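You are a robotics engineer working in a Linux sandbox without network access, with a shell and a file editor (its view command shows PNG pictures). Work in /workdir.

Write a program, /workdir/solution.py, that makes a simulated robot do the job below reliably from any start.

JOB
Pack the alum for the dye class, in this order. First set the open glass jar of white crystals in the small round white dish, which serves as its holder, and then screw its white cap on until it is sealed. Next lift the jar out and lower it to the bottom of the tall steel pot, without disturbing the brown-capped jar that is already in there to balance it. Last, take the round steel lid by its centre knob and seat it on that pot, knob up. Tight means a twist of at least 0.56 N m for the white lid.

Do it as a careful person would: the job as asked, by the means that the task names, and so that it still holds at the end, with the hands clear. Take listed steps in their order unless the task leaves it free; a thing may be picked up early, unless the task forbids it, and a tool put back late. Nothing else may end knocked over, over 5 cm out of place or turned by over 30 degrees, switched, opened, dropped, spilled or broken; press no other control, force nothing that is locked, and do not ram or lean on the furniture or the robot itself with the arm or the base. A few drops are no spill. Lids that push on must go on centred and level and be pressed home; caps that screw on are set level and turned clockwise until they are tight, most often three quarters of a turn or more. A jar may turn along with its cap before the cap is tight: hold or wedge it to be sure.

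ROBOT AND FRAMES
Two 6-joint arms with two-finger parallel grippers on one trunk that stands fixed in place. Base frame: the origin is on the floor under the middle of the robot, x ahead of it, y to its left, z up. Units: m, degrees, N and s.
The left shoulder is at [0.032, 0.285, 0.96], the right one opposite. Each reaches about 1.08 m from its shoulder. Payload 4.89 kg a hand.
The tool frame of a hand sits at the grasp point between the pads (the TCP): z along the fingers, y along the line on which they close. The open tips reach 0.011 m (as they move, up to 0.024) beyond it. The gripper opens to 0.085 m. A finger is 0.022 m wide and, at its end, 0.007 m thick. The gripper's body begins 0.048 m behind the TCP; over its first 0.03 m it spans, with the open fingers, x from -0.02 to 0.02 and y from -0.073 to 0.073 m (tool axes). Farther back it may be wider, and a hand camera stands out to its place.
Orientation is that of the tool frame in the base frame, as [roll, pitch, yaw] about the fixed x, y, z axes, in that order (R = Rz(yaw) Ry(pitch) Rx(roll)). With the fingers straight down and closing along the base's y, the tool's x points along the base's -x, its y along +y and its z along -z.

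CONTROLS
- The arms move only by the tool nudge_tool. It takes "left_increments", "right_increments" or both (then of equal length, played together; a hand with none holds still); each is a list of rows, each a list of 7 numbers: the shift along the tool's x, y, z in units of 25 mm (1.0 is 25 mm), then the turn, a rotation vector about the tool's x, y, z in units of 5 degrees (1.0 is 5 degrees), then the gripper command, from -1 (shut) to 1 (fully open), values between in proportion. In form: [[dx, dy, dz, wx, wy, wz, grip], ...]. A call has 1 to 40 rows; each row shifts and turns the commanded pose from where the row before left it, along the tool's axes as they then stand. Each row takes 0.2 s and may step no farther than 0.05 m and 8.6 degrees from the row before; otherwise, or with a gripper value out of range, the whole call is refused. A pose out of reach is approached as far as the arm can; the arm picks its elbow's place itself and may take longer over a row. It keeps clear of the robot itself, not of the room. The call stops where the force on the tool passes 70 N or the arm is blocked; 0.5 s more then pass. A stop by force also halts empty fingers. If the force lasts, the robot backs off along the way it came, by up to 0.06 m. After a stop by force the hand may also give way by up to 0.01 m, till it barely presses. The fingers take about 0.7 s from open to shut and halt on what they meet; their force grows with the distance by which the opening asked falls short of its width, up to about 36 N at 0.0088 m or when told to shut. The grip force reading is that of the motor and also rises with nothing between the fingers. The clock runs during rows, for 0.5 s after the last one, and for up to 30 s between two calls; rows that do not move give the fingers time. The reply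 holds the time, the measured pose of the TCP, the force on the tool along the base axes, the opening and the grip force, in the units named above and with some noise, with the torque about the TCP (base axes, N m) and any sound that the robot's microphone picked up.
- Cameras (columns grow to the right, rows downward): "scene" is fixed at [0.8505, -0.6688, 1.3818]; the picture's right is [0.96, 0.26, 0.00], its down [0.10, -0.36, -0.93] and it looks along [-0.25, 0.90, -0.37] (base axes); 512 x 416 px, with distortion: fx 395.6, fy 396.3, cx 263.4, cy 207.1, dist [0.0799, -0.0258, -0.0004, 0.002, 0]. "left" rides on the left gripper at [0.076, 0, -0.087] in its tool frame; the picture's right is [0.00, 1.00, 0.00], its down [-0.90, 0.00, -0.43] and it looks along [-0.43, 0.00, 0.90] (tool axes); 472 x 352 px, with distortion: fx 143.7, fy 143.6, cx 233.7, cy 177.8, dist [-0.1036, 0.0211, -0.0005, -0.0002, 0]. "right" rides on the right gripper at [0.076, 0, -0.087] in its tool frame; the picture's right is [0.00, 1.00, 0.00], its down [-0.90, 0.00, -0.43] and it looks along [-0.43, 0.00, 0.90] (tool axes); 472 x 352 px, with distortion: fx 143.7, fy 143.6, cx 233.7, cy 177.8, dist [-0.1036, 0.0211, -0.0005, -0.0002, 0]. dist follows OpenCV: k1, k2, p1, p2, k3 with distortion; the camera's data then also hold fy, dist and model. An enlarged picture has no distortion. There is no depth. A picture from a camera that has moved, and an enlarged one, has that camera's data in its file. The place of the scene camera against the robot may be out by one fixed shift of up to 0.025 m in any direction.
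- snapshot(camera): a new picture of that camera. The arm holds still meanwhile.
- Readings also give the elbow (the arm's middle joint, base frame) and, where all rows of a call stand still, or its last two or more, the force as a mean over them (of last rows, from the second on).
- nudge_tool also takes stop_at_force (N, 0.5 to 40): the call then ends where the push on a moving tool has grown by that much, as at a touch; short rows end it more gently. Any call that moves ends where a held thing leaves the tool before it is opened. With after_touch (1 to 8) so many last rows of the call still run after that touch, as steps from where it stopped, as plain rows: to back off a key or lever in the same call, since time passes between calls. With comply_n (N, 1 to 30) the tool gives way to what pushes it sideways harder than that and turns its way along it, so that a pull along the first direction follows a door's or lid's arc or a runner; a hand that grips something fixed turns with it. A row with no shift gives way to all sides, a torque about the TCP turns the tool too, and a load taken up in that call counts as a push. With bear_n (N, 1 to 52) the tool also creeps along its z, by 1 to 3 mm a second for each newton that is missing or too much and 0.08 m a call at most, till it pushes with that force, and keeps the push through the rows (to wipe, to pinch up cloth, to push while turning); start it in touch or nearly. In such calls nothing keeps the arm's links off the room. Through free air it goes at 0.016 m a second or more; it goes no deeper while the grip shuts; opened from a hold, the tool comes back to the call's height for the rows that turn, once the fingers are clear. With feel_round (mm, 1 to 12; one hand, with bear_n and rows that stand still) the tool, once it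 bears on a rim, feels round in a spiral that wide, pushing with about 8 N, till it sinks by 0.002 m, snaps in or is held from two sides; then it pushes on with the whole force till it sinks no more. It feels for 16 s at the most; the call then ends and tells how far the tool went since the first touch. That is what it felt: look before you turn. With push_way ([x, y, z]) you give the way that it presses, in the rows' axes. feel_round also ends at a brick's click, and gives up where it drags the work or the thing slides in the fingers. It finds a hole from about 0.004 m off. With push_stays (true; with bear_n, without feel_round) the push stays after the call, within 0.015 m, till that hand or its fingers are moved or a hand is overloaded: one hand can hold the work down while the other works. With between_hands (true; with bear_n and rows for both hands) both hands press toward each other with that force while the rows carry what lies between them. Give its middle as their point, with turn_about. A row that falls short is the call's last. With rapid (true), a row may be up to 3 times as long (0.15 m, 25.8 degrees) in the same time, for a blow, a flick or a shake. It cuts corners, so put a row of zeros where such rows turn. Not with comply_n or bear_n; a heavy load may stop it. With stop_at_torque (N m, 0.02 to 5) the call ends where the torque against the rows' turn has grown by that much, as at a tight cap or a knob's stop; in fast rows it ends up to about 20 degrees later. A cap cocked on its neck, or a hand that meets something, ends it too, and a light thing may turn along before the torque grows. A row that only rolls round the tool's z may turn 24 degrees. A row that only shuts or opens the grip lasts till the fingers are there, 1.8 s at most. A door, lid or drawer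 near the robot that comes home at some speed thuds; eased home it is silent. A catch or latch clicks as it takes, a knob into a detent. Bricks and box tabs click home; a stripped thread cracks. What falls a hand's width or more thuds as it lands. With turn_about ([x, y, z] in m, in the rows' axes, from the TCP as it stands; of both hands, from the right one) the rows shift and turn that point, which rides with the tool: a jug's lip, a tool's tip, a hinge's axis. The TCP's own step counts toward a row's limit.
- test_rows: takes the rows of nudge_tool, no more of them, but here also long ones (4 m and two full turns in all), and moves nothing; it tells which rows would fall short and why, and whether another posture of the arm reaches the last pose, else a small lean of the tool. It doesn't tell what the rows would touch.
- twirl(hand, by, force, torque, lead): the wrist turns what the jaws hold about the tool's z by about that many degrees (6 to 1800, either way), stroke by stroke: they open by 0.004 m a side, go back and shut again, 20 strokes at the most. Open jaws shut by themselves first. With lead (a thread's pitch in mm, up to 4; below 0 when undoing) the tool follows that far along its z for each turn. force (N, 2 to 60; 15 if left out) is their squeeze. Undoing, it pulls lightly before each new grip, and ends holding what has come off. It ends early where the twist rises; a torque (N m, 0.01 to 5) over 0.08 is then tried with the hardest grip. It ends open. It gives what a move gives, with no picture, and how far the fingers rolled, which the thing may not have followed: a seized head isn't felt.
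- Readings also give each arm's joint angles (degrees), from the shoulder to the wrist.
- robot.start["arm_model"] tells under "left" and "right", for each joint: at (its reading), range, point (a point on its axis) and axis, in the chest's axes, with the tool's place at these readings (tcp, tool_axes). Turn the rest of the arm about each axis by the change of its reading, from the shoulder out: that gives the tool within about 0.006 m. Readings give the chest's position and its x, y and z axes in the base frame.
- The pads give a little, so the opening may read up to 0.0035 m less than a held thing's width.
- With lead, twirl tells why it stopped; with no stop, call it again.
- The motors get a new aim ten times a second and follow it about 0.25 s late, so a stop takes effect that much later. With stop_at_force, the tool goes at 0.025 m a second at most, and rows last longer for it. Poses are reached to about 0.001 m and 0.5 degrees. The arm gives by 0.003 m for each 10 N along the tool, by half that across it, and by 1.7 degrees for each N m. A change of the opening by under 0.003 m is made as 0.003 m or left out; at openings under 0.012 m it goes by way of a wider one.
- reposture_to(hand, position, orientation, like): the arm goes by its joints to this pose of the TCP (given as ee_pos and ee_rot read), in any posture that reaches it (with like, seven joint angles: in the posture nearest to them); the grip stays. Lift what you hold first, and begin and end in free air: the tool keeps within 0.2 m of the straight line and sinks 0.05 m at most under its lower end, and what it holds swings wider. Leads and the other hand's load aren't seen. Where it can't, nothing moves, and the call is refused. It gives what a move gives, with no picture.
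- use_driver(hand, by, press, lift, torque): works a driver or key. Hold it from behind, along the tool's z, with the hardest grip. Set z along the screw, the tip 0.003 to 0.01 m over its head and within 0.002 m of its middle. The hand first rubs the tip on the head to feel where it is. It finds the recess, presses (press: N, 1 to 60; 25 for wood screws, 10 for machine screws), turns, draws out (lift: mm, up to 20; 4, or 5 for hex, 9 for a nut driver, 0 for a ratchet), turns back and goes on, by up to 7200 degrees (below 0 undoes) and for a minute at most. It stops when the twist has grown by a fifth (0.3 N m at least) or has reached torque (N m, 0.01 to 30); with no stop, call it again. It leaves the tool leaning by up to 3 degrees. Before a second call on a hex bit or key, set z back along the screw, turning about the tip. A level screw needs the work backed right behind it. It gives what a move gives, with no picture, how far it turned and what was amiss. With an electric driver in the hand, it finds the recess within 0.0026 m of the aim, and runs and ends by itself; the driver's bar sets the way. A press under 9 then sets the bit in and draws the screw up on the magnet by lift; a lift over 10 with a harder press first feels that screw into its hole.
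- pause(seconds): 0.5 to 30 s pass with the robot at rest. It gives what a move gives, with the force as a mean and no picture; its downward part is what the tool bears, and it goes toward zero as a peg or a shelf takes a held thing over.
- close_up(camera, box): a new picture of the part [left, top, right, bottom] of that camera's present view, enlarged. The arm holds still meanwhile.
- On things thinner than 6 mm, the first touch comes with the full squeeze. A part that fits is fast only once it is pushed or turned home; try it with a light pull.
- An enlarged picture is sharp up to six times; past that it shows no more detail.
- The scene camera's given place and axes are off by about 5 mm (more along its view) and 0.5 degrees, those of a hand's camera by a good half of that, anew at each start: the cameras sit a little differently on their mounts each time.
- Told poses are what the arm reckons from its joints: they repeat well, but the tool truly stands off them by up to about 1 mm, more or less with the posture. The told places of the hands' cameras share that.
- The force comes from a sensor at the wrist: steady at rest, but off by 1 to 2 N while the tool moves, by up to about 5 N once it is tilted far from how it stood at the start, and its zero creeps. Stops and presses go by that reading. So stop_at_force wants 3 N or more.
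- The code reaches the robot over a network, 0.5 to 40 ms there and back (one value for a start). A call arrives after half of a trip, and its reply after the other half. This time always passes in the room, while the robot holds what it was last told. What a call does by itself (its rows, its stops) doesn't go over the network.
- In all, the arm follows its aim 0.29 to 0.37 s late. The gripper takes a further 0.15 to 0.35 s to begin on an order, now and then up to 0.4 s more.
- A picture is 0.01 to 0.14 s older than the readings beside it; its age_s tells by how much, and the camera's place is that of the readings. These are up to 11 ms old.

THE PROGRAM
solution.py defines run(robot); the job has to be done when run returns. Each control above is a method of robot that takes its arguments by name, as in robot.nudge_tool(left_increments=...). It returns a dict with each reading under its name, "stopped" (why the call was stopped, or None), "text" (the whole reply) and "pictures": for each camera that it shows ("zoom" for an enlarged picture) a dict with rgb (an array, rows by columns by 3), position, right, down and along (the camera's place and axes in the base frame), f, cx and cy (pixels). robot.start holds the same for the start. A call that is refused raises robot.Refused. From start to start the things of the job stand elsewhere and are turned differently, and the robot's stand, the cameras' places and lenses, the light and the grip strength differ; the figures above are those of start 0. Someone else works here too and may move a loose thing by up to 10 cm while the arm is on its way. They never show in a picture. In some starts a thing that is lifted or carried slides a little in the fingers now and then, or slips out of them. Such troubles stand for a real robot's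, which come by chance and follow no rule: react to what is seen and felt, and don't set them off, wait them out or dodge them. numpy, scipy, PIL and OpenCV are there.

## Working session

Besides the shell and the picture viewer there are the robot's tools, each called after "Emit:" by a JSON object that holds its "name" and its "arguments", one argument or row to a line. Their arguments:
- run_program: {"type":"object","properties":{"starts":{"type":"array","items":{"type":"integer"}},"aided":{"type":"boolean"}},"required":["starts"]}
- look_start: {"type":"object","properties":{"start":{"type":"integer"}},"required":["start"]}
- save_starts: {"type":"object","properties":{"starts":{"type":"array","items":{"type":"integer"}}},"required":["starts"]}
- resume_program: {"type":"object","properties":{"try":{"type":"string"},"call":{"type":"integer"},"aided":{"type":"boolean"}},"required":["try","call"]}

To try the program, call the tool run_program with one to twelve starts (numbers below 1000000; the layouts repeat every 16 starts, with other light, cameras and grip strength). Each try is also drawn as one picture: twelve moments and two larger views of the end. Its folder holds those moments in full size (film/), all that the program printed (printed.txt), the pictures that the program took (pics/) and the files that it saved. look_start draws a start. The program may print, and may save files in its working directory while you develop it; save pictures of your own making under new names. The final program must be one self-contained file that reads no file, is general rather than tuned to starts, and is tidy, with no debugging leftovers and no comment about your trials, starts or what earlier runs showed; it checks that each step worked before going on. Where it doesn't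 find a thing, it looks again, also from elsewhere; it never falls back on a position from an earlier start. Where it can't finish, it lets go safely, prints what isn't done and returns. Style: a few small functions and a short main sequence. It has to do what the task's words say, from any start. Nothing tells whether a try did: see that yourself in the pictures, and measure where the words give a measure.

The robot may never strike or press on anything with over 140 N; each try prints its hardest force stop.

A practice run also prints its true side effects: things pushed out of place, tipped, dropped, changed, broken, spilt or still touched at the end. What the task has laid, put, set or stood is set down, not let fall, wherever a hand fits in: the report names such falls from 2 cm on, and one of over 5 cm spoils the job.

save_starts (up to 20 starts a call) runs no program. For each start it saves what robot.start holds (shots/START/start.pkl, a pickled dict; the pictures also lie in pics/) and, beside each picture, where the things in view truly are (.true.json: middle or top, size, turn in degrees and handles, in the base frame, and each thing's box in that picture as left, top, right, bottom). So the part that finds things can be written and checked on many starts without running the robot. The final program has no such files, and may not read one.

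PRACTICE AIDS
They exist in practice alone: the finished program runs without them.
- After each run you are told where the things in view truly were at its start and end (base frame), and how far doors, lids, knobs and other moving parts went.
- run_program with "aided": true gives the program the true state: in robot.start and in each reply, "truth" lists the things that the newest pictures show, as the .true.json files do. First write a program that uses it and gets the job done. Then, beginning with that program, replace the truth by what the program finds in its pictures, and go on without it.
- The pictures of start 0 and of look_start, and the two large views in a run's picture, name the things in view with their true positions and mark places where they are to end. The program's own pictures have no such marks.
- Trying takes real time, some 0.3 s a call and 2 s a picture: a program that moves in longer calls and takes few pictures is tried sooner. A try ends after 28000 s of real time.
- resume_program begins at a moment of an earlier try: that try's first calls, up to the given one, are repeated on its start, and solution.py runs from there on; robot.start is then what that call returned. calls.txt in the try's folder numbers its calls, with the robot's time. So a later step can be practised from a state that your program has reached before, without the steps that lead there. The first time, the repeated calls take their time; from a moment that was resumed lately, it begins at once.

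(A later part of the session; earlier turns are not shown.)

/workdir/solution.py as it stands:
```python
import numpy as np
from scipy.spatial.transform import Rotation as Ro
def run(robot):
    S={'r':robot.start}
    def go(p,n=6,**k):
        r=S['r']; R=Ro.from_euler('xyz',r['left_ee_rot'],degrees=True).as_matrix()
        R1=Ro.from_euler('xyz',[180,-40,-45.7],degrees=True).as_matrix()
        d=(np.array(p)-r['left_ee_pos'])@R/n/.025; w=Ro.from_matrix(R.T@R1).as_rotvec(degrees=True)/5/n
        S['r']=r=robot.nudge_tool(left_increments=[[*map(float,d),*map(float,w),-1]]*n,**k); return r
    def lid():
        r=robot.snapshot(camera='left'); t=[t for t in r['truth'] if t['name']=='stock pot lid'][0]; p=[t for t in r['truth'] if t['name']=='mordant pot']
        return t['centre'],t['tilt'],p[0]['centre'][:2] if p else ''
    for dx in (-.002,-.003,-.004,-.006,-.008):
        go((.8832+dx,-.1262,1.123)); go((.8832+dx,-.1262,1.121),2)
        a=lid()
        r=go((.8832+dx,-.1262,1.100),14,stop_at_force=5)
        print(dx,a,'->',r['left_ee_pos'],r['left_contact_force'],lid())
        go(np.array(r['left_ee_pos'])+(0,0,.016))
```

```bash
cd /workdir; cat dev/sol.py
```

```text
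"""Pack the alum: jar into its dish, cap screwed on, jar into the pot, steel lid on the pot.

Every thing in this job is round, so each is found by fitting its outline in a hand camera.
A thing's place is its foot, the middle of its underside, in the base frame. A hand's
attitude is (heading, tilt from straight down, roll about the fingers), in degrees.
"""
from collections import namedtuple
from itertools import product

import cv2
import numpy as np
from scipy.optimize import least_squares
from scipy.spatial.transform import Rotation

UP = np.array([0.0, 0.0, 1.0])
BENCH = 0.86            # height of the bench top
DISH_FLOOR = 0.008      # inner floors above the feet of the dish and the pot
POT_FLOOR = 0.005
CAP_SEATED = 0.0895     # foot of the cap, where its thread begins, above the foot of the jar
LID_SEATED = 0.184      # foot of the seated lid above the foot of the pot
TWIST = 0.80            # N m to which the cap is turned, and the least that seals it
TWIST_NEEDED = 0.56
FULL_OPENING = 0.085
WRIST_RADIUS = 0.062

# rings: the (radius, height) circles that make the outline, the main one first.
# mix: the blend of red, green and blue in which the thing stands out (None for bare steel).
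Shape = namedtuple("Shape", "name rings mix radius height")
WHITE, BROWN = (-0.5, 0.0, 1.0), (1.0, 0.0, -1.0)
JAR = Shape("jar", ((0.02955, 0.0817), (0.02955, 0.0797)), WHITE, 0.035, 0.098)
CAP = Shape("cap", ((0.0291, 0.0148), (0.0296, 0.0130), (0.0296, 0.0005)), WHITE, 0.030, 0.015)
CLOSED_JAR = Shape("closed jar", ((0.0291, 0.1020), (0.0296, 0.1002), (0.02955, 0.0797)), WHITE, 0.035, 0.103)
DISH = Shape("dish", ((0.0445, 0.0450), (0.0450, 0.0365), (0.0430, 0.0020)), WHITE, 0.045, 0.046)
POT = Shape("pot", ((0.1210, 0.1900),), None, 0.122, 0.191)
LID = Shape("steel lid", ((0.1225, 0.0080),), None, 0.123, 0.035)
BROWN_JAR = Shape("brown-capped jar", ((0.0290, 0.1070),), BROWN, 0.033, 0.108)

# width: of the part gripped. low: lowest corner of the pads above the thing's foot.
# past: how far the fingertips reach past its axis. opening: of the fingers on the way in.
# slide: how far the thing may slide in the fingers before it is put back and taken afresh.
Grip = namedtuple("Grip", "width low past opening slide")
JAR_BODY = Grip(0.070, 0.046, 0.010, 0.085, np.inf)
JAR_WAIST = Grip(0.070, 0.0425, 0.008, 0.085, np.inf)
JAR_TOP = Grip(0.060, 0.0782, 0.013, 0.072, np.inf)
CAP_RIM = Grip(0.060, 0.003, 0.007, 0.074, 0.005)
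KNOB = Grip(0.041, 0.038, 0.012, 0.070, 0.006)

Fit = namedtuple("Fit", "foot share pic rays rings")


class Setback(Exception):
    """A step did not work out and may be tried again."""


def apart(a, b):
    """Level distance."""
    return np.linalg.norm((np.asarray(a) - b)[..., :2], axis=-1)


def circle(count):
    angle = np.linspace(0, 2 * np.pi, count, endpoint=False)
    return np.stack([np.cos(angle), np.sin(angle), 0 * angle], 1)


# ---------------------------------------------------------------- pictures

def camera_axes(pic):
    return np.stack([pic["right"], pic["down"], pic["along"]], 1)


def with_pose(pic, position, axes):
    return dict(pic, position=position, right=axes[:, 0], down=axes[:, 1], along=axes[:, 2])


def project(pic, points):
    """Pixels of points in the base frame."""
    d = (points - pic["position"]) @ camera_axes(pic)
    depth = np.maximum(d[..., 2], 1e-3)
    x, y = d[..., 0] / depth, d[..., 1] / depth
    k1, k2 = pic.get("dist", (0, 0))[:2]
    gain = 1 + k1 * (x * x + y * y) + k2 * (x * x + y * y) ** 2
    return np.stack([pic["f"] * gain * x + pic["cx"], pic.get("fy", pic["f"]) * gain * y + pic["cy"]], -1)


def sample(pic, points):
    """Colours at a grid of points, NaN outside the picture."""
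    uv = np.clip(project(pic, points), -9, 9999).astype(np.float32)
    rgb = cv2.GaussianBlur(pic["rgb"].astype(np.float32), (0, 0), 0.7)
    return cv2.remap(rgb, uv[..., 0], uv[..., 1], cv2.INTER_LINEAR,
                     borderMode=cv2.BORDER_CONSTANT, borderValue=(np.nan,) * 3)


def slopes(image):
    gx, gy = np.gradient(cv2.GaussianBlur(image, (0, 0), 0.8), axis=(0, 1))
    return np.nan_to_num(gx + 1j * gy)


def correlate(image, kernel):
    return cv2.filter2D(np.float32(image), -1, np.float32(kernel), borderType=cv2.BORDER_CONSTANT)


def candidates(pic, shape, near, reach):
    """The likeliest places of a shape within reach of near, as (score, foot), best first."""
    radius, height = shape.rings[0]
    step = 0.002 if radius > 0.1 else 0.0012
    n, m = int((reach + radius) / step) + 4, int(radius / step) + 4
    x, y = np.mgrid[-n:n + 1, -n:n + 1] * step

    def from_above(level):
        return np.log(sample(pic, np.dstack([x, y, level + 0 * x]) + near) + 8)

    spoke = np.add.outer(np.arange(-m, m + 1), 1j * np.arange(-m, m + 1)) + 1e-9
    ring, inward = np.exp(-0.5 * (abs(spoke) - radius / step) ** 2), -spoke / abs(spoke)
    view = from_above(height)
    if shape.mix:
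        g = slopes(view @ np.float32(shape.mix))
        field, kernel = g / (abs(g) + 0.03), inward * ring / ring.sum()
    else:
        g = slopes(view)
        field, kernel = (g * g).sum(2) / ((abs(g) ** 2).sum(2) + 0.002), inward ** 2 * ring / ring.sum()
    score = correlate(field.real, kernel.real) + correlate(field.imag, kernel.imag)
    if shape in (JAR, CAP, CLOSED_JAR):     # alike in size, but the crystals are grainy and the cap is smooth
        face, disc = from_above(0.02) if shape is JAR else view, abs(spoke) < 0.022 / step
        grain = correlate(np.minimum(abs(slopes(face[..., 2])) / 0.05, 1), disc / disc.sum())
        score *= grain if shape is JAR else 1 - grain
    score[np.hypot(x, y) > reach] = -1
    found = []
    for _ in range(3):
        i = np.unravel_index(score.argmax(), score.shape)
        found.append((score[i], near + (x[i], y[i], 0)))
        score[np.hypot(x - x[i], y - y[i]) < 0.6 * radius] = -1
    return found


def outline_edges(pic, shape, foot, window):
    """Rays through the edges that lie near a shape's outline, and the ring of each."""
    normal, rings, eye = circle(120), np.array(shape.rings), pic["position"] - foot
    ring = rings[((rings[:, 0] - (normal @ eye)[:, None]) / (eye[2] - rings[:, 1])).argmax(1)]
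    outline = foot + normal * ring[:, :1] + UP * ring[:, 1:]
    offsets = np.linspace(-window, window, 41)
    strip = sample(pic, outline[:, None] + offsets[:, None] * normal[:, None])
    slope = np.gradient(cv2.GaussianBlur(strip, (0, 0), 1.0, sigmaY=0.6), axis=1)
    slope = np.nan_to_num(-slope @ shape.mix if shape.mix else np.linalg.norm(slope, axis=2))
    peak = slope.argmax(1)
    good = np.flatnonzero((peak > 0) & (peak < 40))
    a, b, c = (slope[good, peak[good] + k] for k in (-1, 0, 1))
    shift = offsets[peak[good]] + (a - c) / (2 * (a - 2 * b + c) - 1e-9) * window / 20
    return outline[good] + shift[:, None] * normal[good] - pic["position"], ring[good]


def misses(eye, rays, rings, foot):
    """By how many millimetres each ray misses its ring on a thing that stands at foot."""
    along = (foot[2] + rings[:, 1] - eye[2]) / rays[:, 2]
    return 1000 * (apart(eye + rays * along[:, None], foot) - rings[:, 0])


def fit_outline(pic, shape, foot, free_height):
    """Refine a foot; the fit's share tells how much of the outline is seen where it belongs."""
    eye, slack = pic["position"], 2 if shape.radius > 0.1 else 1
    ways = np.eye(3)[:3 if free_height else 2] / 1000
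    for window in (0.003, 0.002, 0.0015):
        rays, rings = outline_edges(pic, shape, foot, window * slack)
        if len(rays) < 12:
            return Fit(foot, 0.0, pic, rays, rings)
        foot = foot + least_squares(lambda d: misses(eye, rays, rings, foot + d @ ways),
                                    np.zeros(len(ways)), loss="cauchy", f_scale=0.3 * slack).x @ ways
    close = abs(misses(eye, rays, rings, foot)) < 0.5 * slack
    return Fit(foot, close.sum() / 120, pic, rays[close], rings[close])


def remounted(pic, error):
    """A picture with its camera shifted (mm) and turned (mrad) in the camera's own axes."""
    axes = camera_axes(pic)
    return with_pose(pic, pic["position"] + axes @ error[:3] / 1000,
                     axes @ Rotation.from_rotvec(error[3:6] / 1000).as_matrix())


def mount_error(fits):
    """The camera error that makes views of one thing on the bench agree, and the misfit left."""
    def residuals(x):
        foot, out = np.array([*(fits[0].foot[:2] + x[6:] / 1000), BENCH]), []
        for fit in fits:
            true = remounted(fit.pic, x)
            rays = fit.rays @ camera_axes(fit.pic) @ camera_axes(true).T
            out.append(misses(true["position"], rays, fit.rings, foot))
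        return np.concatenate(out + [0.3 * x[:3], 0.2 * x[3:6]])

    best = least_squares(residuals, np.zeros(8))
    return best.x[:6], best.fun[:-6].std()


# ---------------------------------------------------------------- hands

def orientation(attitude):
    heading, tilt, roll = attitude
    return Rotation.from_euler("ZYZ", [heading, 180 - tilt, roll], degrees=True).as_matrix()


def grip_point(foot, grip, attitude):
    """Where the TCP goes to grip a thing that stands at foot."""
    tilt = np.radians(attitude[1])
    tips = np.sqrt(0.057 ** 2 - (grip.width / 2 - 0.005) ** 2) - 0.0325
    contact = foot + UP * (grip.low + grip.past * np.cos(tilt) + 0.011 * np.sin(tilt))
    return contact - (tips - grip.past) * orientation(attitude)[:, 2]


def hand_points(opening):
    """Points on the fingers, their links, the body and the camera, in the tool frame."""
    w = opening / 2
    boxes = [(-0.011, 0.011, w, w + 0.014, -0.020, 0.017), (-0.014, 0.014, w, w + 0.033, -0.050, -0.020),
             (-0.014, 0.014, 0.030, 0.073, -0.090, -0.050), (-0.020, 0.020, 0.0, 0.042, -0.100, -0.048),
             (-0.055, 0.0, 0.0, 0.017, -0.118, -0.082), (0.063, 0.098, 0.0, 0.013, -0.114, -0.082)]
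    points = [(x, side * y, z) for b in boxes
              for x, side, y, z in product(b[:2], (1, -1), b[2:4], np.linspace(b[4], b[5], 3))]
    return np.vstack([points] + [0.039 * circle(12) - UP * s for s in (0.10, 0.125, 0.15, 0.18)])


class Hand:
    """One arm with its gripper and camera."""

    def __init__(self, robot, name):
        self.robot, self.name, self.reply = robot, name, robot.start
        self.side = 1 if name == "left" else -1
        self.shoulder = np.array([0.06, 0.42 * self.side, 0.96])
        self.attitude, self.opening, self.load = np.zeros(3), FULL_OPENING, None
        self.lens, self.camera_error = robot.start["pictures"][name], None
        self.mount = ((self.lens["position"] - self.position) @ self.axes, self.axes.T @ camera_axes(self.lens))

    def read(self, key):
        return np.array(self.reply[f"{self.name}_{key}"])

    @property
    def position(self):
        return self.read("ee_pos")

    @property
    def axes(self):
        return Rotation.from_euler("xyz", self.read("ee_rot"), degrees=True).as_matrix()

    def bearing(self, point):
        """The heading of the arm's plane when the wrist is at point."""
        d = point - self.shoulder
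        return np.degrees(np.arctan2(d[..., 1], d[..., 0]) + self.side * np.arcsin(0.134 / apart(d, 0)))

    def wrist(self, position, attitude):
        """For a pose of the TCP: the wrist's two corners and the end of the forearm."""
        axis = orientation(attitude)[:, 2]
        last = position - 0.242 * axis
        angle = np.radians(self.bearing(last))
        across = np.stack([-np.sin(angle), np.cos(angle), 0 * angle], -1)
        link = np.cross(axis, across)
        first = last - 0.1 * link / np.linalg.norm(link, axis=-1, keepdims=True)
        return last, first, first + 0.134 * self.side * across

    def reaches(self, position, attitude):
        """Whether a pose is within the arm's stretch and the wrist's travel."""
        last, first, forearm = self.wrist(position, attitude)
        x, y, z = orientation((*attitude[:2], 0)).T
        twist = np.degrees(np.arctan2((last - first) @ y, (first - last) @ x)) + attitude[2]
        stretch = np.linalg.norm(forearm - self.shoulder, axis=-1)
< truncated lines 279-540 >
...goal - UP * 0.008 - orientation(hand.attitude) @ hand.load.offset, step=0.002, stop_at_force=5)
    check_grip(hand)
    return load_foot(hand)[2] - goal[2]


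def fit_onto(hand, seat, within):
    """Lower a lid onto its seat; where it lands on the rim, feel round until it sinks."""
    if lower(hand, seat) > within:
        hand.send([np.zeros(6)] * 3, bear_n=8, feel_round=4, push_way=[*map(float, -UP @ hand.axes)])
        if load_foot(hand)[2] - seat[2] > within:
            raise Setback(f"the {hand.load.shape.name} did not go down onto its seat")


def release(bench, hand):
    """Open the fingers and draw them up, clear of what they held."""
    load, hand.load = hand.load, None
    bench.places[load.shape] = hand.position + hand.axes @ load.offset
    hand.fingers(load.grip.opening)
    hand.move(hand.position + UP * (load.shape.height - load.grip.low + (0.035 if load.shape is LID else 0.012)),
              step=0.012, within=0.01)


def let_go(bench):
    """After a setback: put back what is still held, and draw the hands up."""
    for hand in (bench.left, bench.right):
        try:
            if holds(hand):
                origin, attitude, _ = hand.load.taken
                if apart(hand.position, origin) > 0.01 or hand.position[2] > origin[2] + 0.05:
                    rise = 0.03 if apart(hand.position, origin) > 0.01 else 0
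                    bench.travel(hand, origin + UP * 0.05, attitude, level=hand.position[2] + rise, step=0.02)
                hand.glide(origin - UP * 0.005, step=0.004, stop_at_force=5)
                release(bench, hand)
            hand.load = None
            if hand.opening == 0:
                hand.fingers(0.07)
            if hand.position[2] < 1.0:
                hand.move(hand.position - 0.06 * hand.axes[:, 2], step=0.015, within=0.03)
        except Setback as setback:
            print(f"While letting go: {setback}")


# ---------------------------------------------------------------- the steps

def calibrate_cameras(bench):
    """See the dish from several sides, to learn how each hand camera sits on its mount."""
    bench.know(bench.right, POT)
    for hand in (bench.left, bench.right):
        if hand.camera_error is not None:
            continue
        dish = bench.find(hand, DISH) * (1, 1, 0) + UP * BENCH
        fits = [hand.measure(DISH, dish) for distance, roll in ((0.24, 0), (0.14, 120), (0.14, 0), (0.14, -120))
                if bench.aim(hand, dish + UP * DISH.height, distance, roll)]
        if len(fits) < 3 or not all(fits):
            raise Setback("the dish was not seen from all sides")
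        error, misfit = mount_error(fits)
        if misfit > 0.6:
            raise Setback("the views of the dish disagree")
        hand.camera_error = error


def stands_in(foot, floor, within, height=0.005):
    return apart(foot, floor) < within and abs(foot[2] - floor[2]) < height


def set_jar_in_dish(bench):
    hand = bench.right
    jar = bench.find(hand, JAR)
    if not stands_in(jar, bench.places[DISH] + UP * DISH_FLOOR, 0.008):
        dish = bench.find(hand, DISH)
        bench.know(hand, CAP)
        level = dish[2] + DISH.height + 0.012
        hand, pick, place = bench.plan_carry(JAR, JAR_BODY, dish + UP * DISH_FLOOR, level,
                                             (bench.right, bench.left), (0, 10, 20), (0,), (JAR,))
        bench.take(hand, JAR, JAR_BODY, pick, 0.07)
        lift(hand, level)
        carry(hand, np.array([*dish[:2], level]), place)
        fit = hand.measure(DISH, dish, share=0.45, free_height=False)
        if not fit:
            raise Setback("the dish is no longer where it was")
        bench.places[DISH] = fit.foot
        carry(hand, np.array([*fit.foot[:2], level]), within=0.001)
        if lower(hand, fit.foot + UP * DISH_FLOOR) > 0.005:
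            raise Setback("the jar did not go down into the dish")
        release(bench, hand)
        if not stands_in(bench.find(hand, JAR), fit.foot + UP * DISH_FLOOR, 0.008):
            raise Setback("the jar does not stand in the dish")


def cap_is_on(bench, hand):
    """Whether the cap lies over the neck of the jar, as low as its thread lets it."""
    cap = bench.find(hand, CAP)
    fit = cap[2] > BENCH + 0.05 and bench.busy.measure(CLOSED_JAR, cap - UP * CAP_SEATED)
    if not fit or abs(fit.foot[2] - bench.places[JAR][2]) > 0.006:
        return False
    bench.places[CLOSED_JAR] = np.array([*fit.foot[:2], bench.places.pop(JAR)[2]])
    del bench.places[CAP]
    return True


def set_cap_on_jar(bench):
    if cap_is_on(bench, bench.right):
        return
    if bench.places[CAP][2] < BENCH + 0.05:
        bench.find(bench.right, JAR)
    jar = bench.places[JAR]
    level = jar[2] + JAR.height + 0.06
    hand, pick, place = bench.plan_carry(CAP, CAP_RIM, jar + UP * CAP_SEATED, level,
                                         (bench.right, bench.left), (0, 10, 20), (0,), (CAP,))
    bench.take(hand, CAP, CAP_RIM, pick, 0.05)
    lift(hand, level - 0.04)
    carry(hand, np.array([*jar[:2], level]), place)
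    fit = hand.measure(JAR, jar, score=0.2, share=0.45, free_height=False)
    if not fit:
        raise Setback("the jar is no longer where it was")
    bench.places[JAR] = fit.foot
    fit_onto(hand, fit.foot + UP * CAP_SEATED, 0.003)
    release(bench, hand)
    if not cap_is_on(bench, hand):
        raise Setback("the cap does not sit on the neck")


STROKE = 28     # degrees to each side through which the turning hand clears the holding one


def plan_screwing(bench, jar):
    """The turning hand and the heading that both hands share."""
    options = []
    for turner, heading in product((bench.right, bench.left), range(-50, 51, 5)):
        holder, strokes = bench.other(turner), [(heading + s, 0, 0) for s in (-STROKE, 0, STROKE)]
        tcp, waist = grip_point(jar + UP * CAP_SEATED, CAP_RIM, strokes[0]), (heading, 67, 0)
        hold = grip_point(jar, JAR_WAIST, waist)
        if turner.reaches(tcp + UP * 0.025, strokes[1]) and holder.reaches(hold, waist):
            points = [tcp + hand_points(0.07) @ orientation(a).T for a in strokes]
            room = bench.clearance(np.vstack(points + [hold + hand_points(0.085) @ orientation(waist).T]),
                                   (CLOSED_JAR, DISH))
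            options.append((min(room, 0.02) - 2e-4 * abs(heading - holder.bearing(jar))
                            + 0.01 * (turner is bench.right), turner, heading))
    if not options:
        raise Setback("the jar is out of reach")
    return max(options, key=lambda option: option[0])[1:]


def turn_stroke(hand, cap, heading):
    """Grip the cap and turn it clockwise through one stroke at most; return the twist reached."""
    attitude = (heading + STROKE, 0, 0)
    hand.move(grip_point(cap, CAP_RIM, attitude), attitude, step=0.01, within=0.0008)
    zero = hand.read("wrist_torque")[2]
    hand.fingers(0)
    if abs(hand.read("gripper_width") - CAP_RIM.width) > 0.005:
        raise Setback("the fingers did not close on the cap")
    snug = hand.send([(0, 0, 0, 0, 0, 0.8)] * (STROKE // 2), bear_n=6, stop_at_torque=0.3)
    twist = 0.0
    while snug and twist < TWIST and facing(hand) > heading - STROKE:
        hand.send([(0, 0, 0, 0, 0, 0.2)] * 2)
        twist = max(twist, hand.read("wrist_torque")[2] - zero)
    hand.attitude = np.array([facing(hand), 0, 0])
    hand.fingers(0.068)
    return twist


def facing(hand):
    """The heading of a hand that points straight down."""
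    return np.degrees(np.arctan2(-hand.axes[1, 0], -hand.axes[0, 0]))


def screw_cap_tight(bench):
    jar = np.array([*bench.find(bench.busy, CLOSED_JAR)[:2], bench.places[DISH][2] + DISH_FLOOR])
    turner, heading = plan_screwing(bench, jar)
    holder, waist, middle = bench.other(turner), (heading, 67, 0), (heading, 0, 0)
    bench.use(turner)
    turner.fingers(CAP_RIM.opening)
    bench.travel(turner, grip_point(jar + UP * CAP_SEATED, CAP_RIM, middle) + UP * 0.025, middle)
    hold = grip_point(jar, JAR_WAIST, waist)
    outside = hold - 0.12 * orientation(waist)[:, 2]
    holder.fingers(FULL_OPENING)
    holder.move(outside - 0.05 * orientation(waist)[:, 2] + UP * 0.05, waist)
    holder.move(outside)
    try:
        fit = turner.follow(CLOSED_JAR, jar)
        if not fit or apart(fit.foot, jar) > 0.004:
            raise Setback("the jar is no longer where it was")
        holder.move(hold, step=0.006, within=0.001, stop_at_force=8)
        holder.fingers(0)
        fit = turner.follow(CLOSED_JAR, jar)
        if not fit or abs(holder.read("gripper_width") - JAR_WAIST.width) > 0.006:
            raise Setback("the jar is not held")
        cap, twists = np.array([*fit.foot[:2], jar[2] + CAP_SEATED]), []
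        while len(twists) < 12 and max(twists, default=0) < TWIST and sum(t > TWIST_NEEDED for t in twists) < 2:
            twists.append(turn_stroke(turner, cap, heading))
    finally:
        turner.fingers(CAP_RIM.opening)
        holder.fingers(FULL_OPENING)
        holder.glide(outside, step=0.012)
        turner.glide(turner.position + UP * 0.02, step=0.01)
        holder.glide(outside - 0.05 * orientation(waist)[:, 2] + UP * 0.05)
        bench.park(holder)
    if max(twists) < TWIST_NEEDED + 0.05:
        raise Setback("the cap did not get tight")
    if not stands_in(bench.find(turner, CLOSED_JAR), jar, 0.010, 0.008):
        raise Setback("the closed jar does not stand in the dish")


def plan_into_pot(bench):
    """A hand, its attitudes at the dish and in the pot, and the free spot on the pot's floor."""
    pot, jar = bench.places[POT], bench.places[CLOSED_JAR]
    spots = np.array([pot + (x, y, POT_FLOOR) for x, y in product(np.arange(-0.06, 0.061, 0.0075), repeat=2)])
    room = np.minimum(POT.radius - 0.005 - apart(spots, pot),
                      apart(spots, bench.places[BROWN_JAR]) - BROWN_JAR.radius - 0.003) - JAR.radius
    spots, room = spots[room > 0.005], room[room > 0.005]
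    options = []
    for hand, tilt, roll in product((bench.left, bench.right), range(25, 51, 5), (-180, 180)):
        merit, pick = bench.best_heading(hand, jar, JAR_TOP, tilt, roll, 0.21, (CLOSED_JAR,))
        for swing in range(-70, 71, 10) if merit > 0 else ():
            attitude = (hand.bearing(pot) + swing, tilt, roll)
            tcp = grip_point(spots, JAR_TOP, attitude)
            able = hand.reaches(tcp, attitude) & hand.reaches(tcp + UP * 0.125, attitude)
            if able.any() and hand.reaches(grip_point(pot_mouth(bench, hand), JAR_TOP, attitude), attitude):
                points = tcp[able, None] + hand_points(JAR_TOP.opening) @ orientation(attitude).T
                last, first, forearm = hand.wrist(tcp[able], attitude)
                arm = np.hstack([np.linspace(last, first, 5, axis=1), np.linspace(first, forearm, 7, axis=1)])
                gaps = np.min([room[able], bench.clearance(points, (CLOSED_JAR,)),
                               bench.clearance(arm, (CLOSED_JAR,)) - WRIST_RADIUS], axis=0)
                options.append((gaps.max() - 1e-4 * tilt - 2e-5 * abs(swing), hand, pick, attitude,
                                spots[able][gaps.argmax()]))
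    if not options:
        raise Setback("no free spot in the pot is within reach")
    return max(options, key=lambda option: option[0])[1:]


def pot_mouth(bench, hand):
    """Where the jar's foot goes before it is lowered: over the pot, on the side of this arm."""
    pot = bench.places[POT]
    return pot + 0.04 * (hand.shoulder - pot) * (1, 1, 0) / apart(hand.shoulder, pot) + UP * (POT.height + 0.022)


def jar_is_in_pot(bench, hand):
    floor = bench.places[POT] + UP * POT_FLOOR
    return stands_in(bench.find(hand, CLOSED_JAR), floor, POT.radius - JAR.radius, 0.012)


def lower_jar_into_pot(bench):
    pot = bench.find(bench.busy, POT)
    bench.find(bench.busy, BROWN_JAR, pot)
    if jar_is_in_pot(bench, bench.busy):
        return
    hand, pick, place, spot = plan_into_pot(bench)
    mouth = pot_mouth(bench, hand)
    bench.take(hand, CLOSED_JAR, JAR_TOP, pick, 0.06)
    lift(hand, mouth[2])
    carry(hand, mouth, place)
    if not hand.measure(POT, pot, share=0.25, reach=0.008, free_height=False):
        raise Setback("the pot is no longer where it was")
    carry(hand, spot + UP * 0.122, step=0.006, stop_at_force=6)
    if lower(hand, spot) > 0.006:
        raise Setback("the jar did not reach the bottom of the pot")
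    release(bench, hand)
    hand.move(hand.position + UP * 0.095, step=0.012, within=0.01)
    if not jar_is_in_pot(bench, hand):
        raise Setback("the jar does not stand on the bottom of the pot")


def lid_is_seated(bench, lid):
    return stands_in(lid, bench.places[POT] + UP * LID_SEATED, 0.004, 0.0027)


def seat_lid(bench):
    lid = bench.find(bench.left, LID)
    pot = bench.find(bench.left, POT) if apart(lid, bench.places[POT]) > 0.1 else bench.places[POT]
    if lid_is_seated(bench, lid):
        return
    level = pot[2] + POT.height + 0.025
    hand, pick, place = bench.plan_carry(LID, KNOB, pot + UP * LID_SEATED, level, (bench.left, bench.right),
                                         (35, 40, 45, 50, 55), (-180, 180), (LID,))
    bench.take(hand, LID, KNOB, pick, 0.07)
    if apart(lid, pot) > 0.1:
        # rise clear of the pot's handles, and of the spouts that reach out behind the pot
        lift(hand, BENCH + 0.07)
        foot = pot + (load_foot(hand) - pot) * max(1, 0.31 / apart(lid, pot))
        carry(hand, np.array([min(foot[0], pot[0] - 0.02), foot[1], BENCH + 0.07]), step=0.01)
        lift(hand, level)
        carry(hand, np.array([pot[0] - 0.01, pot[1], level]), place)
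    carry(hand, pot + (-0.006, 0, LID_SEATED + 0.013), step=0.006, stop_at_force=6)
    fit_onto(hand, pot + UP * LID_SEATED, 0.0035)
    release(bench, hand)
    if not lid_is_seated(bench, bench.find(hand, LID)):
        raise Setback("the lid is not seated")


STEPS = (("finding the things", calibrate_cameras),
         ("setting the jar in the dish", set_jar_in_dish),
         ("setting the cap on the jar", set_cap_on_jar),
         ("screwing the cap tight", screw_cap_tight),
         ("lowering the jar into the pot", lower_jar_into_pot),
         ("seating the lid on the pot", seat_lid))


def attempt(bench, name, step):
    """Do a step, beginning afresh after each setback; tell whether it was done."""
    for _ in range(8):
        try:
            step(bench)
            return True
        except (Setback, bench.left.robot.Refused) as setback:
            print(f"Setback in {name}: {setback}")
            let_go(bench)
    return False


def run(robot):
    bench = Bench(robot)
    for done, (name, step) in enumerate(STEPS):
        if not attempt(bench, name, step):
            print("Not done: " + ", ".join(name for name, _ in STEPS[done:]))
            break
    else:
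        print("The alum is packed.")
    for hand in (bench.left, bench.right):
        attempt(bench, "drawing back", lambda b: b.park(hand))
```

```bash
cd /workdir; cat dev/dbg.py; cat dev/build.sh; cat dev/lg.sh; ls runs
```

```text
# ======== debug tail ========
import pickle as _pk, traceback as _tb
_LOG=open('log.txt','w'); _PICS=[]; _T={}; _RUN=run; _S={'t':0}
np.set_printoptions(precision=4,suppress=True,linewidth=200)
def _log(*a): _LOG.write('%6.1f '%_S['t']+' '.join(str(x) for x in a)+'\n'); _LOG.flush()
_print=print
def print(*a): _print(*a); _log('PRINT',*a)
_NAMES={'jar':'alum jar','closed jar':'alum jar','cap':'white lid','dish':'weighing dish','pot':'mordant pot','steel lid':'stock pot lid','brown-capped jar':'brown lid'}
class _Spy:
    def __init__(s,r): s.r=r; s.start=r.start; s.Refused=r.Refused; s.n=0
    def __getattr__(s,name):
        def f(**k):
            r=getattr(s.r,name)(**k); s.n+=1; _S['t']=r.get('time_s',_S['t']); _S['n']=s.n
            for t in r.get('truth',[]):
                if 'centre' in t: _T[t['name']]=t
            if name=='nudge_tool':
                h='left' if 'left_increments' in k else 'right'
                extra=[(a,b) for a,b in r.items() if not a.startswith(('left','right','chest','stopped')) and a not in('text','truth','pictures','time_s')]
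                _log('#%d'%s.n,h[0].upper(),len(k[h+'_increments']),{a:b for a,b in k.items() if 'incr' not in a and a!='push_way'} or '',r[h+'_ee_pos'],r[h+'_ee_rot'],'F',r[h+'_contact_force'],'Tz',r[h+'_wrist_torque'][2],'w',r[h+'_gripper_width'],'q',r[h+'_joint angles'][3],r[h+'_joint angles'][6],('STOP '+r['stopped'][:90]) if r['stopped'] else '',extra or '')
                if 'feel_round' in k: _log(r['text'][:400])
            return r
        return f
_fit,_cand=fit_outline,candidates
def candidates(pic,shape,near,reach):
    c=_cand(pic,shape,near,reach); _S['score']=c[0][0]; _S['near']=near
    if reach>.05: _log('   wide #%d'%_S['n'],shape.name,[(round(float(a),2),b.round(3).tolist()) for a,b in c])
    return c
def fit_outline(pic,shape,foot,free):
    f=_fit(pic,shape,foot,free); t=_T.get(_NAMES[shape.name]); err=''
    if t:
        tf=np.array([*t['centre'][:2],t['foot_top_z'][0] if shape.name!=BROWN_JAR.name else .86]); err='err %s tilt %s'%(((f.foot-tf)*1000).round(1),t['tilt'])
    _log('   fit #%d'%_S['n'],shape.name+('' if shape.mix else '*'),'free' if free else 'fixed','score %.2f share %.2f'%(_S['score'],f.share),f.foot,err)
    _PICS.append(dict(n=_S['n'],shape=shape.name,mix=shape.mix,pic={k:v for k,v in pic.items() if k!='rgb'},jpg=cv2.imencode('.png',pic['rgb'])[1],near=_S['near'],free=free,foot=f.foot,share=f.share,truth=t,load=_S.get('load')))
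    return f
def _wrap(name,show=False):
    g=globals()[name]
    def f(*a,**k):
        if not show: _log('==',name)
        r=g(*a,**k)
        if show: _log('==',name,'->',[x.name if isinstance(x,Hand) else np.round(x,4).tolist() for x in r] if isinstance(r,(list,tuple)) else r)
        return r
    globals()[name]=f
for _n in ('mount_error','plan_into_pot','plan_screwing','lower','turn_stroke'): _wrap(_n,True)
for _n in ('let_go','release','lift'): _wrap(_n)
_att=attempt
def attempt(b,name,step):
    _log('=====',name); return _att(b,name,step)
def run(robot):
    try: _RUN(_Spy(robot))
    except Exception: _log(_tb.format_exc()); raise
    finally: _pk.dump(_PICS,open('fits.pkl','wb'))
cd /workdir; if [ -n "$1" ]; then cat dev/sol.py dev/dbg.py $2 > solution.py; else cp dev/sol.py solution.py; fi; python3 -m py_compile solution.py
# compact log view: lg.sh run from to
sed -n "$2,$3p" /workdir/runs/$1/log.txt | sed -e 's/STOP stopped in row \([0-9]*\).*/STOP \1/' -e "s/{'stop_at_force': \([0-9]*\)}/sf\1/" -e 's/, / /g' | cut -c1-${4:-200}
002_start0
003_start0
004_start3
005_start0
006_start0
007_start0
008_start0
009_start17
009_start18
009_start20
009_start21
009_start22
009_start23
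009_start25
009_start26
009_start27
009_start28
009_start30
009_start31
010_start0
011_start0
012_start0
013_start1
013_start2
013_start3
013_start4
013_start5
013_start6
013_start7
013_start8
014_start2
```

```bash
cd /workdir; sed -n 225,520p dev/sol.py
```

```text
        self.attitude, self.opening, self.load = np.zeros(3), FULL_OPENING, None
        self.lens, self.camera_error = robot.start["pictures"][name], None
        self.mount = ((self.lens["position"] - self.position) @ self.axes, self.axes.T @ camera_axes(self.lens))

    def read(self, key):
        return np.array(self.reply[f"{self.name}_{key}"])

    @property
    def position(self):
        return self.read("ee_pos")

    @property
    def axes(self):
        return Rotation.from_euler("xyz", self.read("ee_rot"), degrees=True).as_matrix()

    def bearing(self, point):
        """The heading of the arm's plane when the wrist is at point."""
        d = point - self.shoulder
        return np.degrees(np.arctan2(d[..., 1], d[..., 0]) + self.side * np.arcsin(0.134 / apart(d, 0)))

    def wrist(self, position, attitude):
        """For a pose of the TCP: the wrist's two corners and the end of the forearm."""
        axis = orientation(attitude)[:, 2]
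        last = position - 0.242 * axis
        angle = np.radians(self.bearing(last))
        across = np.stack([-np.sin(angle), np.cos(angle), 0 * angle], -1)
        link = np.cross(axis, across)
        first = last - 0.1 * link / np.linalg.norm(link, axis=-1, keepdims=True)
        return last, first, first + 0.134 * self.side * across

    def reaches(self, position, attitude):
        """Whether a pose is within the arm's stretch and the wrist's travel."""
        last, first, forearm = self.wrist(position, attitude)
        x, y, z = orientation((*attitude[:2], 0)).T
        twist = np.degrees(np.arctan2((last - first) @ y, (first - last) @ x)) + attitude[2]
        stretch = np.linalg.norm(forearm - self.shoulder, axis=-1)
        return (stretch < 0.809) & (abs(twist) < 168) & (abs((forearm - first) @ z) < 0.116)

    def send(self, rows, **options):
        """Run rows of shifts and turns; tell whether they were stopped."""
        command = 2 * self.opening / FULL_OPENING - 1
        rows = [[*map(float, row), command] for row in rows]
        self.reply = self.robot.nudge_tool(**{f"{self.name}_increments": rows}, **options)
        return bool(self.reply["stopped"])

    def fingers(self, opening):
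        self.opening = opening
        self.send([np.zeros(6)])

    def glide(self, position, attitude=None, step=0.04, **options):
        """Go along a straight line, starting and ending gently; tell whether it was stopped."""
        start, first = self.position, self.attitude
        change = (first if attitude is None else np.array(attitude, float)) - first
        count = int(1.5 * max(np.linalg.norm(position - start) / step, abs(change).sum() / 7)) + 2
        if count > 40:
            return (self.glide((start + position) / 2, first + change / 2, step, **options)
                    or self.glide(position, first + change, step, **options))
        t = np.linspace(0, 1, count + 1)
        share = t * t * (3 - 2 * t)
        axes = [self.axes] + [orientation(first + s * change) for s in share[1:]]
        rows = [np.r_[(position - start) * ds @ a / 0.025, Rotation.from_matrix(a.T @ b).as_rotvec(degrees=True) / 5]
                for ds, a, b in zip(np.diff(share), axes, axes[1:])]
        stopped = self.send(rows, **options)
        got = max(share, key=lambda s: np.sum(orientation(first + s * change) * self.axes)) if stopped else 1
        self.attitude = first + got * change
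        return stopped

    def move(self, position, attitude=None, step=0.04, within=0.003, **options):
        """Go to a pose through free air."""
        for _ in range(3):
            if self.glide(position, attitude, step, **options):
                raise Setback(f"the {self.name} hand was stopped: {self.reply['stopped']}")
            off = np.linalg.norm(self.position - position)
            if off < within:
                return
        if off > max(within, 0.004):
            raise Setback(f"the {self.name} hand fell short by {off:.3f} m")

    def look(self, shape, near, reach):
        """An enlarged picture of all places within reach of near where a shape may stand."""
        radius, height = shape.rings[0]
        view = with_pose(self.lens, self.position + self.axes @ self.mount[0], self.axes @ self.mount[1])
        corners = project(view, near + UP * height + (radius + reach) * circle(24))
        size = np.array(self.lens["rgb"].shape[1::-1]) - 1
        low = np.clip(corners.min(0), 0, size - 30)
        high = np.clip(corners.max(0), low + 30, size)
        pic = self.robot.close_up(camera=self.name, box=[int(v) for v in (*low, *high)])["pictures"]["zoom"]
        return pic if self.camera_error is None else remounted(pic, self.camera_error)

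    def measure(self, shape, near, score=0.25, share=0.6, reach=0.016, free_height=True):
        """The best fit of a shape that stands close to near, or None."""
        pic = self.look(shape, near, reach + 0.004)
        found = candidates(pic, shape, near, reach)
        fits = [fit_outline(pic, shape, foot, free_height) for s, foot in found if s > max(score, 0.6 * found[0][0])]
        return max((fit for fit in fits if fit.share >= share and abs(fit.foot[2] - near[2]) < 0.025),
                   key=lambda fit: fit.share, default=None)

    def follow(self, shape, near, share=0.5, free_height=True):
        """The same for a shape close to the fingers, whose shadow may hide its colour."""
        return self.measure(shape._replace(mix=None), near, 0.2, share, free_height=free_height)

    def spot(self, shape, near, reach):
        """The fit of a shape that stands within reach of near, or None."""
        for score, foot in candidates(self.look(shape, near, reach), shape, near, reach):
            fit = score > 0.25 and self.measure(shape, foot, reach=0.028)
            if fit:
                return fit
        return None


# ---------------------------------------------------------------- the bench

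class Bench:
    """Both hands, and the places where things were last seen."""

    def __init__(self, robot):
        self.left, self.right = Hand(robot, "left"), Hand(robot, "right")
        self.places, self.busy = {}, None
        self.tried = []

    def other(self, hand):
        return self.left if hand is self.right else self.right

    def clearance(self, points, ignore=()):
        """The least gap between points and the things on the bench."""
        gap = points[..., 2] - BENCH + 0.05
        for shape, foot in self.places.items():
            if shape not in ignore:
                beside, above = apart(points, foot) - shape.radius, points[..., 2] - foot[2] - shape.height
                if shape is POT:
                    beside = abs(beside + 0.0025) - 0.0025
                outside = np.hypot(np.maximum(beside, 0), np.maximum(above, 0))
                gap = np.minimum(gap, outside + np.minimum(np.maximum(beside, above), 0))
        return gap.min(-1)

    def travel(self, hand, position, attitude, level=1.02, step=0.04):
        """Go up, across and down to a pose, passing over the pot if it is in the way."""
        start, points = hand.position, np.vstack([hand_points(FULL_OPENING), 0.036 * circle(12)])
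        for height in (level, 1.12):
            ends = [np.array([*p[:2], max(p[2], height)]) for p in (start, position)]
            path = zip(np.linspace(*ends, 15), np.linspace(hand.attitude, attitude, 15))
            if min(self.clearance(p + points @ orientation(a).T, (JAR, CLOSED_JAR, CAP, DISH, LID)) for p, a in path) > 0.015:
                break
        for end, pose in zip(ends, (hand.attitude, attitude)):
            for _ in range(15):
                if end[2] > min(start[2], position[2]) + 0.001 and not hand.reaches(end, pose):
                    end[:2] += 0.01 * (hand.shoulder - end)[:2] / apart(hand.shoulder, end)
        if ends[0][2] > start[2] + 0.004:
            hand.move(ends[0], step=step, within=0.02)
        if ends[1][2] > position[2] + 0.004:
            hand.move(ends[1], attitude, step, within=0.02)
        hand.move(position, attitude, step)

    def park(self, hand):
        self.travel(hand, np.array([0.45, 0.42 * hand.side, 1.18]), (0, 0, 0), level=1.12)

    def use(self, hand):
        """Give the room over the bench to this hand."""
        if self.busy is not hand:
            self.park(self.other(hand))
            self.busy = hand

    def aim(self, hand, point, distance, roll=0):
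        """Point a hand at a place from a distance; tell whether it can."""
        for tilt, swing in product(range(0, 56, 5), (0, -20, 20)):
            attitude = (hand.bearing(point) + swing, tilt, roll)
            position = point - distance * orientation(attitude)[:, 2]
            points = position + hand_points(FULL_OPENING) @ orientation(attitude).T
            if hand.reaches(position, attitude) and self.clearance(points) > 0.02:
                self.use(hand)
                self.travel(hand, position, attitude)
                return True
        return False

    def views(self, hand, shape, near):
        """Whence to look for a shape: about its last place first, then all along the bench."""
        if near is not None:
            distance = {POT: 0.22, BROWN_JAR: 0.30, LID: 0.27}.get(shape, 0.17)
            for roll in (0, -120, 120):
                yield hand, near, distance, roll, 0.13
        x, distance = (0.88, 0.26) if shape is POT else (0.78, 0.34) if shape is LID else (0.68, 0.30)
        for y in (0.35, 0.15, 0.55, -0.05) if shape is LID else (-0.05, -0.27, 0.17, -0.45):
            yield self.left if y > 0.1 else self.right, np.array([x, y, BENCH]), distance, 0, 0.22

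    def find(self, hand, shape, near=None):
        """Look for a thing until it is seen; return its foot."""
        last = self.places.get(shape)
        for viewer, place, distance, roll, reach in self.views(hand, shape, last if near is None else near):
            if self.aim(viewer, place + UP * shape.rings[0][1], distance, roll):
                fit = (place is last and viewer.measure(shape, place)) or viewer.spot(shape, place, reach)
                if fit:
                    self.places[shape] = fit.foot
                    return fit.foot
        raise Setback(f"the {shape.name} is not to be seen")

    def know(self, hand, *shapes):
        for shape in shapes:
            if shape not in self.places:
                self.find(hand, shape)

    def best_heading(self, hand, foot, grip, tilt, roll, rise, ignore):
        """The attitude with most room for a grip that also reaches rise above it: (merit, attitude)."""
        best = (-np.inf, None)
        for swing in range(-90, 91, 10):
            attitude = (hand.bearing(foot) + swing, tilt, roll)
            tcp = grip_point(foot, grip, attitude)
            if hand.reaches(np.array([tcp, tcp + UP * rise]), attitude).all():
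                room = self.clearance(tcp + hand_points(grip.opening) @ orientation(attitude).T, ignore)
                blocked = sum(apart(foot, p) < 0.02 and abs(attitude[0] - h) < 45 for p, h in self.tried)
                best = max(best, (min(room, 0.035) - 1e-4 * abs(swing) - 0.02 * blocked, attitude),
                           key=lambda option: option[0])
        return best

    def plan_carry(self, shape, grip, goal, level, hands, tilts, rolls, ignore):
        """A hand and its attitudes for taking a thing, lifting its foot to level and setting it on goal."""
        options = []
        for hand, tilt, roll in product(hands, tilts, rolls):
            ends = [self.best_heading(hand, foot, grip, tilt, roll, max(level - foot[2], 0.02), ignore)
                    for foot in (self.places[shape], goal)]
            merit = min(ends[0][0], ends[1][0]) - 0.002 * (tilt - tilts[0]) - 0.015 * hands.index(hand)
            options.append((merit, hand, ends[0][1], ends[1][1]))
        merit, *plan = max(options, key=lambda option: option[0])
        if merit == -np.inf:
            raise Setback(f"the {shape.name} is out of reach")
        return plan

    def take(self, hand, shape, grip, attitude, back):
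        """Close the fingers on a thing, watching on the way in that it is still there."""
        self.use(hand)
        hand.fingers(grip.opening)
        foot, way = self.places[shape], orientation(attitude)[:, 2]
        self.travel(hand, grip_point(foot, grip, attitude) - back * way, attitude)
        fit = hand.follow(shape, foot, 0.6)
        if not fit:
            raise Setback(f"the {shape.name} is no longer where it was")
        foot = self.places[shape] = fit.foot
        tcp = grip_point(foot, grip, attitude)
        hand.move(tcp - back * way, within=0.001)
        if hand.glide(tcp, step=0.006, stop_at_force=5):
            self.tried.append((foot, attitude[0]))
            raise Setback(f"a finger met something beside the {shape.name}")
        fit = hand.follow(shape, foot, 0.35, free_height=False)
        if not fit or apart(fit.foot, foot) > 0.005:
            raise Setback(f"the {shape.name} is not between the fingers")
        hand.fingers(0)
        fit = hand.follow(shape, foot) or fit
        offset = (fit.foot - hand.position) @ hand.axes
        hand.load = Load(shape, grip, offset, (hand.position, attitude, offset))
        check_grip(hand)


# offset: the thing's foot in the tool frame. taken: the TCP, attitude and offset when it was taken.
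Load = namedtuple("Load", "shape grip offset taken")


def holds(hand):
    return hand.load is not None and abs(hand.read("gripper_width") - hand.load.grip.width) < 0.007


def check_grip(hand):
    if not holds(hand):
        raise Setback(f"the {hand.load.shape.name} is not in the fingers")


def load_foot(hand):
    return hand.position + hand.axes @ hand.load.offset


def check_load(hand):
    """Make sure that the hand still holds its load well, and see where that now sits in the fingers."""
    check_grip(hand)
    load = hand.load
    fit = hand.follow(load.shape, load_foot(hand))
    offset = (fit.foot - hand.position) @ hand.axes if fit else load.offset
    if (np.linalg.norm(offset - load.taken[2]) if fit else 1) > load.grip.slide:
        raise Setback(f"the {load.shape.name} has slid in the fingers")
    hand.load = load._replace(offset=offset)


def carry(hand, foot, attitude=None, step=0.02, **options):
    """Bring the foot of the load to a place."""
    attitude = hand.attitude if attitude is None else attitude
    hand.move(foot - orientation(attitude) @ hand.load.offset, attitude, step, **options)
    check_load(hand)


def lift(hand, level):
    carry(hand, np.array([*load_foot(hand)[:2], level]), step=0.012)


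def lower(hand, goal):
    """Lower the load until something bears it; return how far above the goal that is."""
    for _ in range(2):
        carry(hand, np.array([*goal[:2], min(load_foot(hand)[2], goal[2] + 0.012)]), step=0.006,
              within=0.0006, stop_at_force=6)
        if apart(load_foot(hand), goal) < 0.001:
```

```bash
cd /workdir; sh dev/build.sh dbg; wc -l solution.py
```

```text
893 solution.py
```

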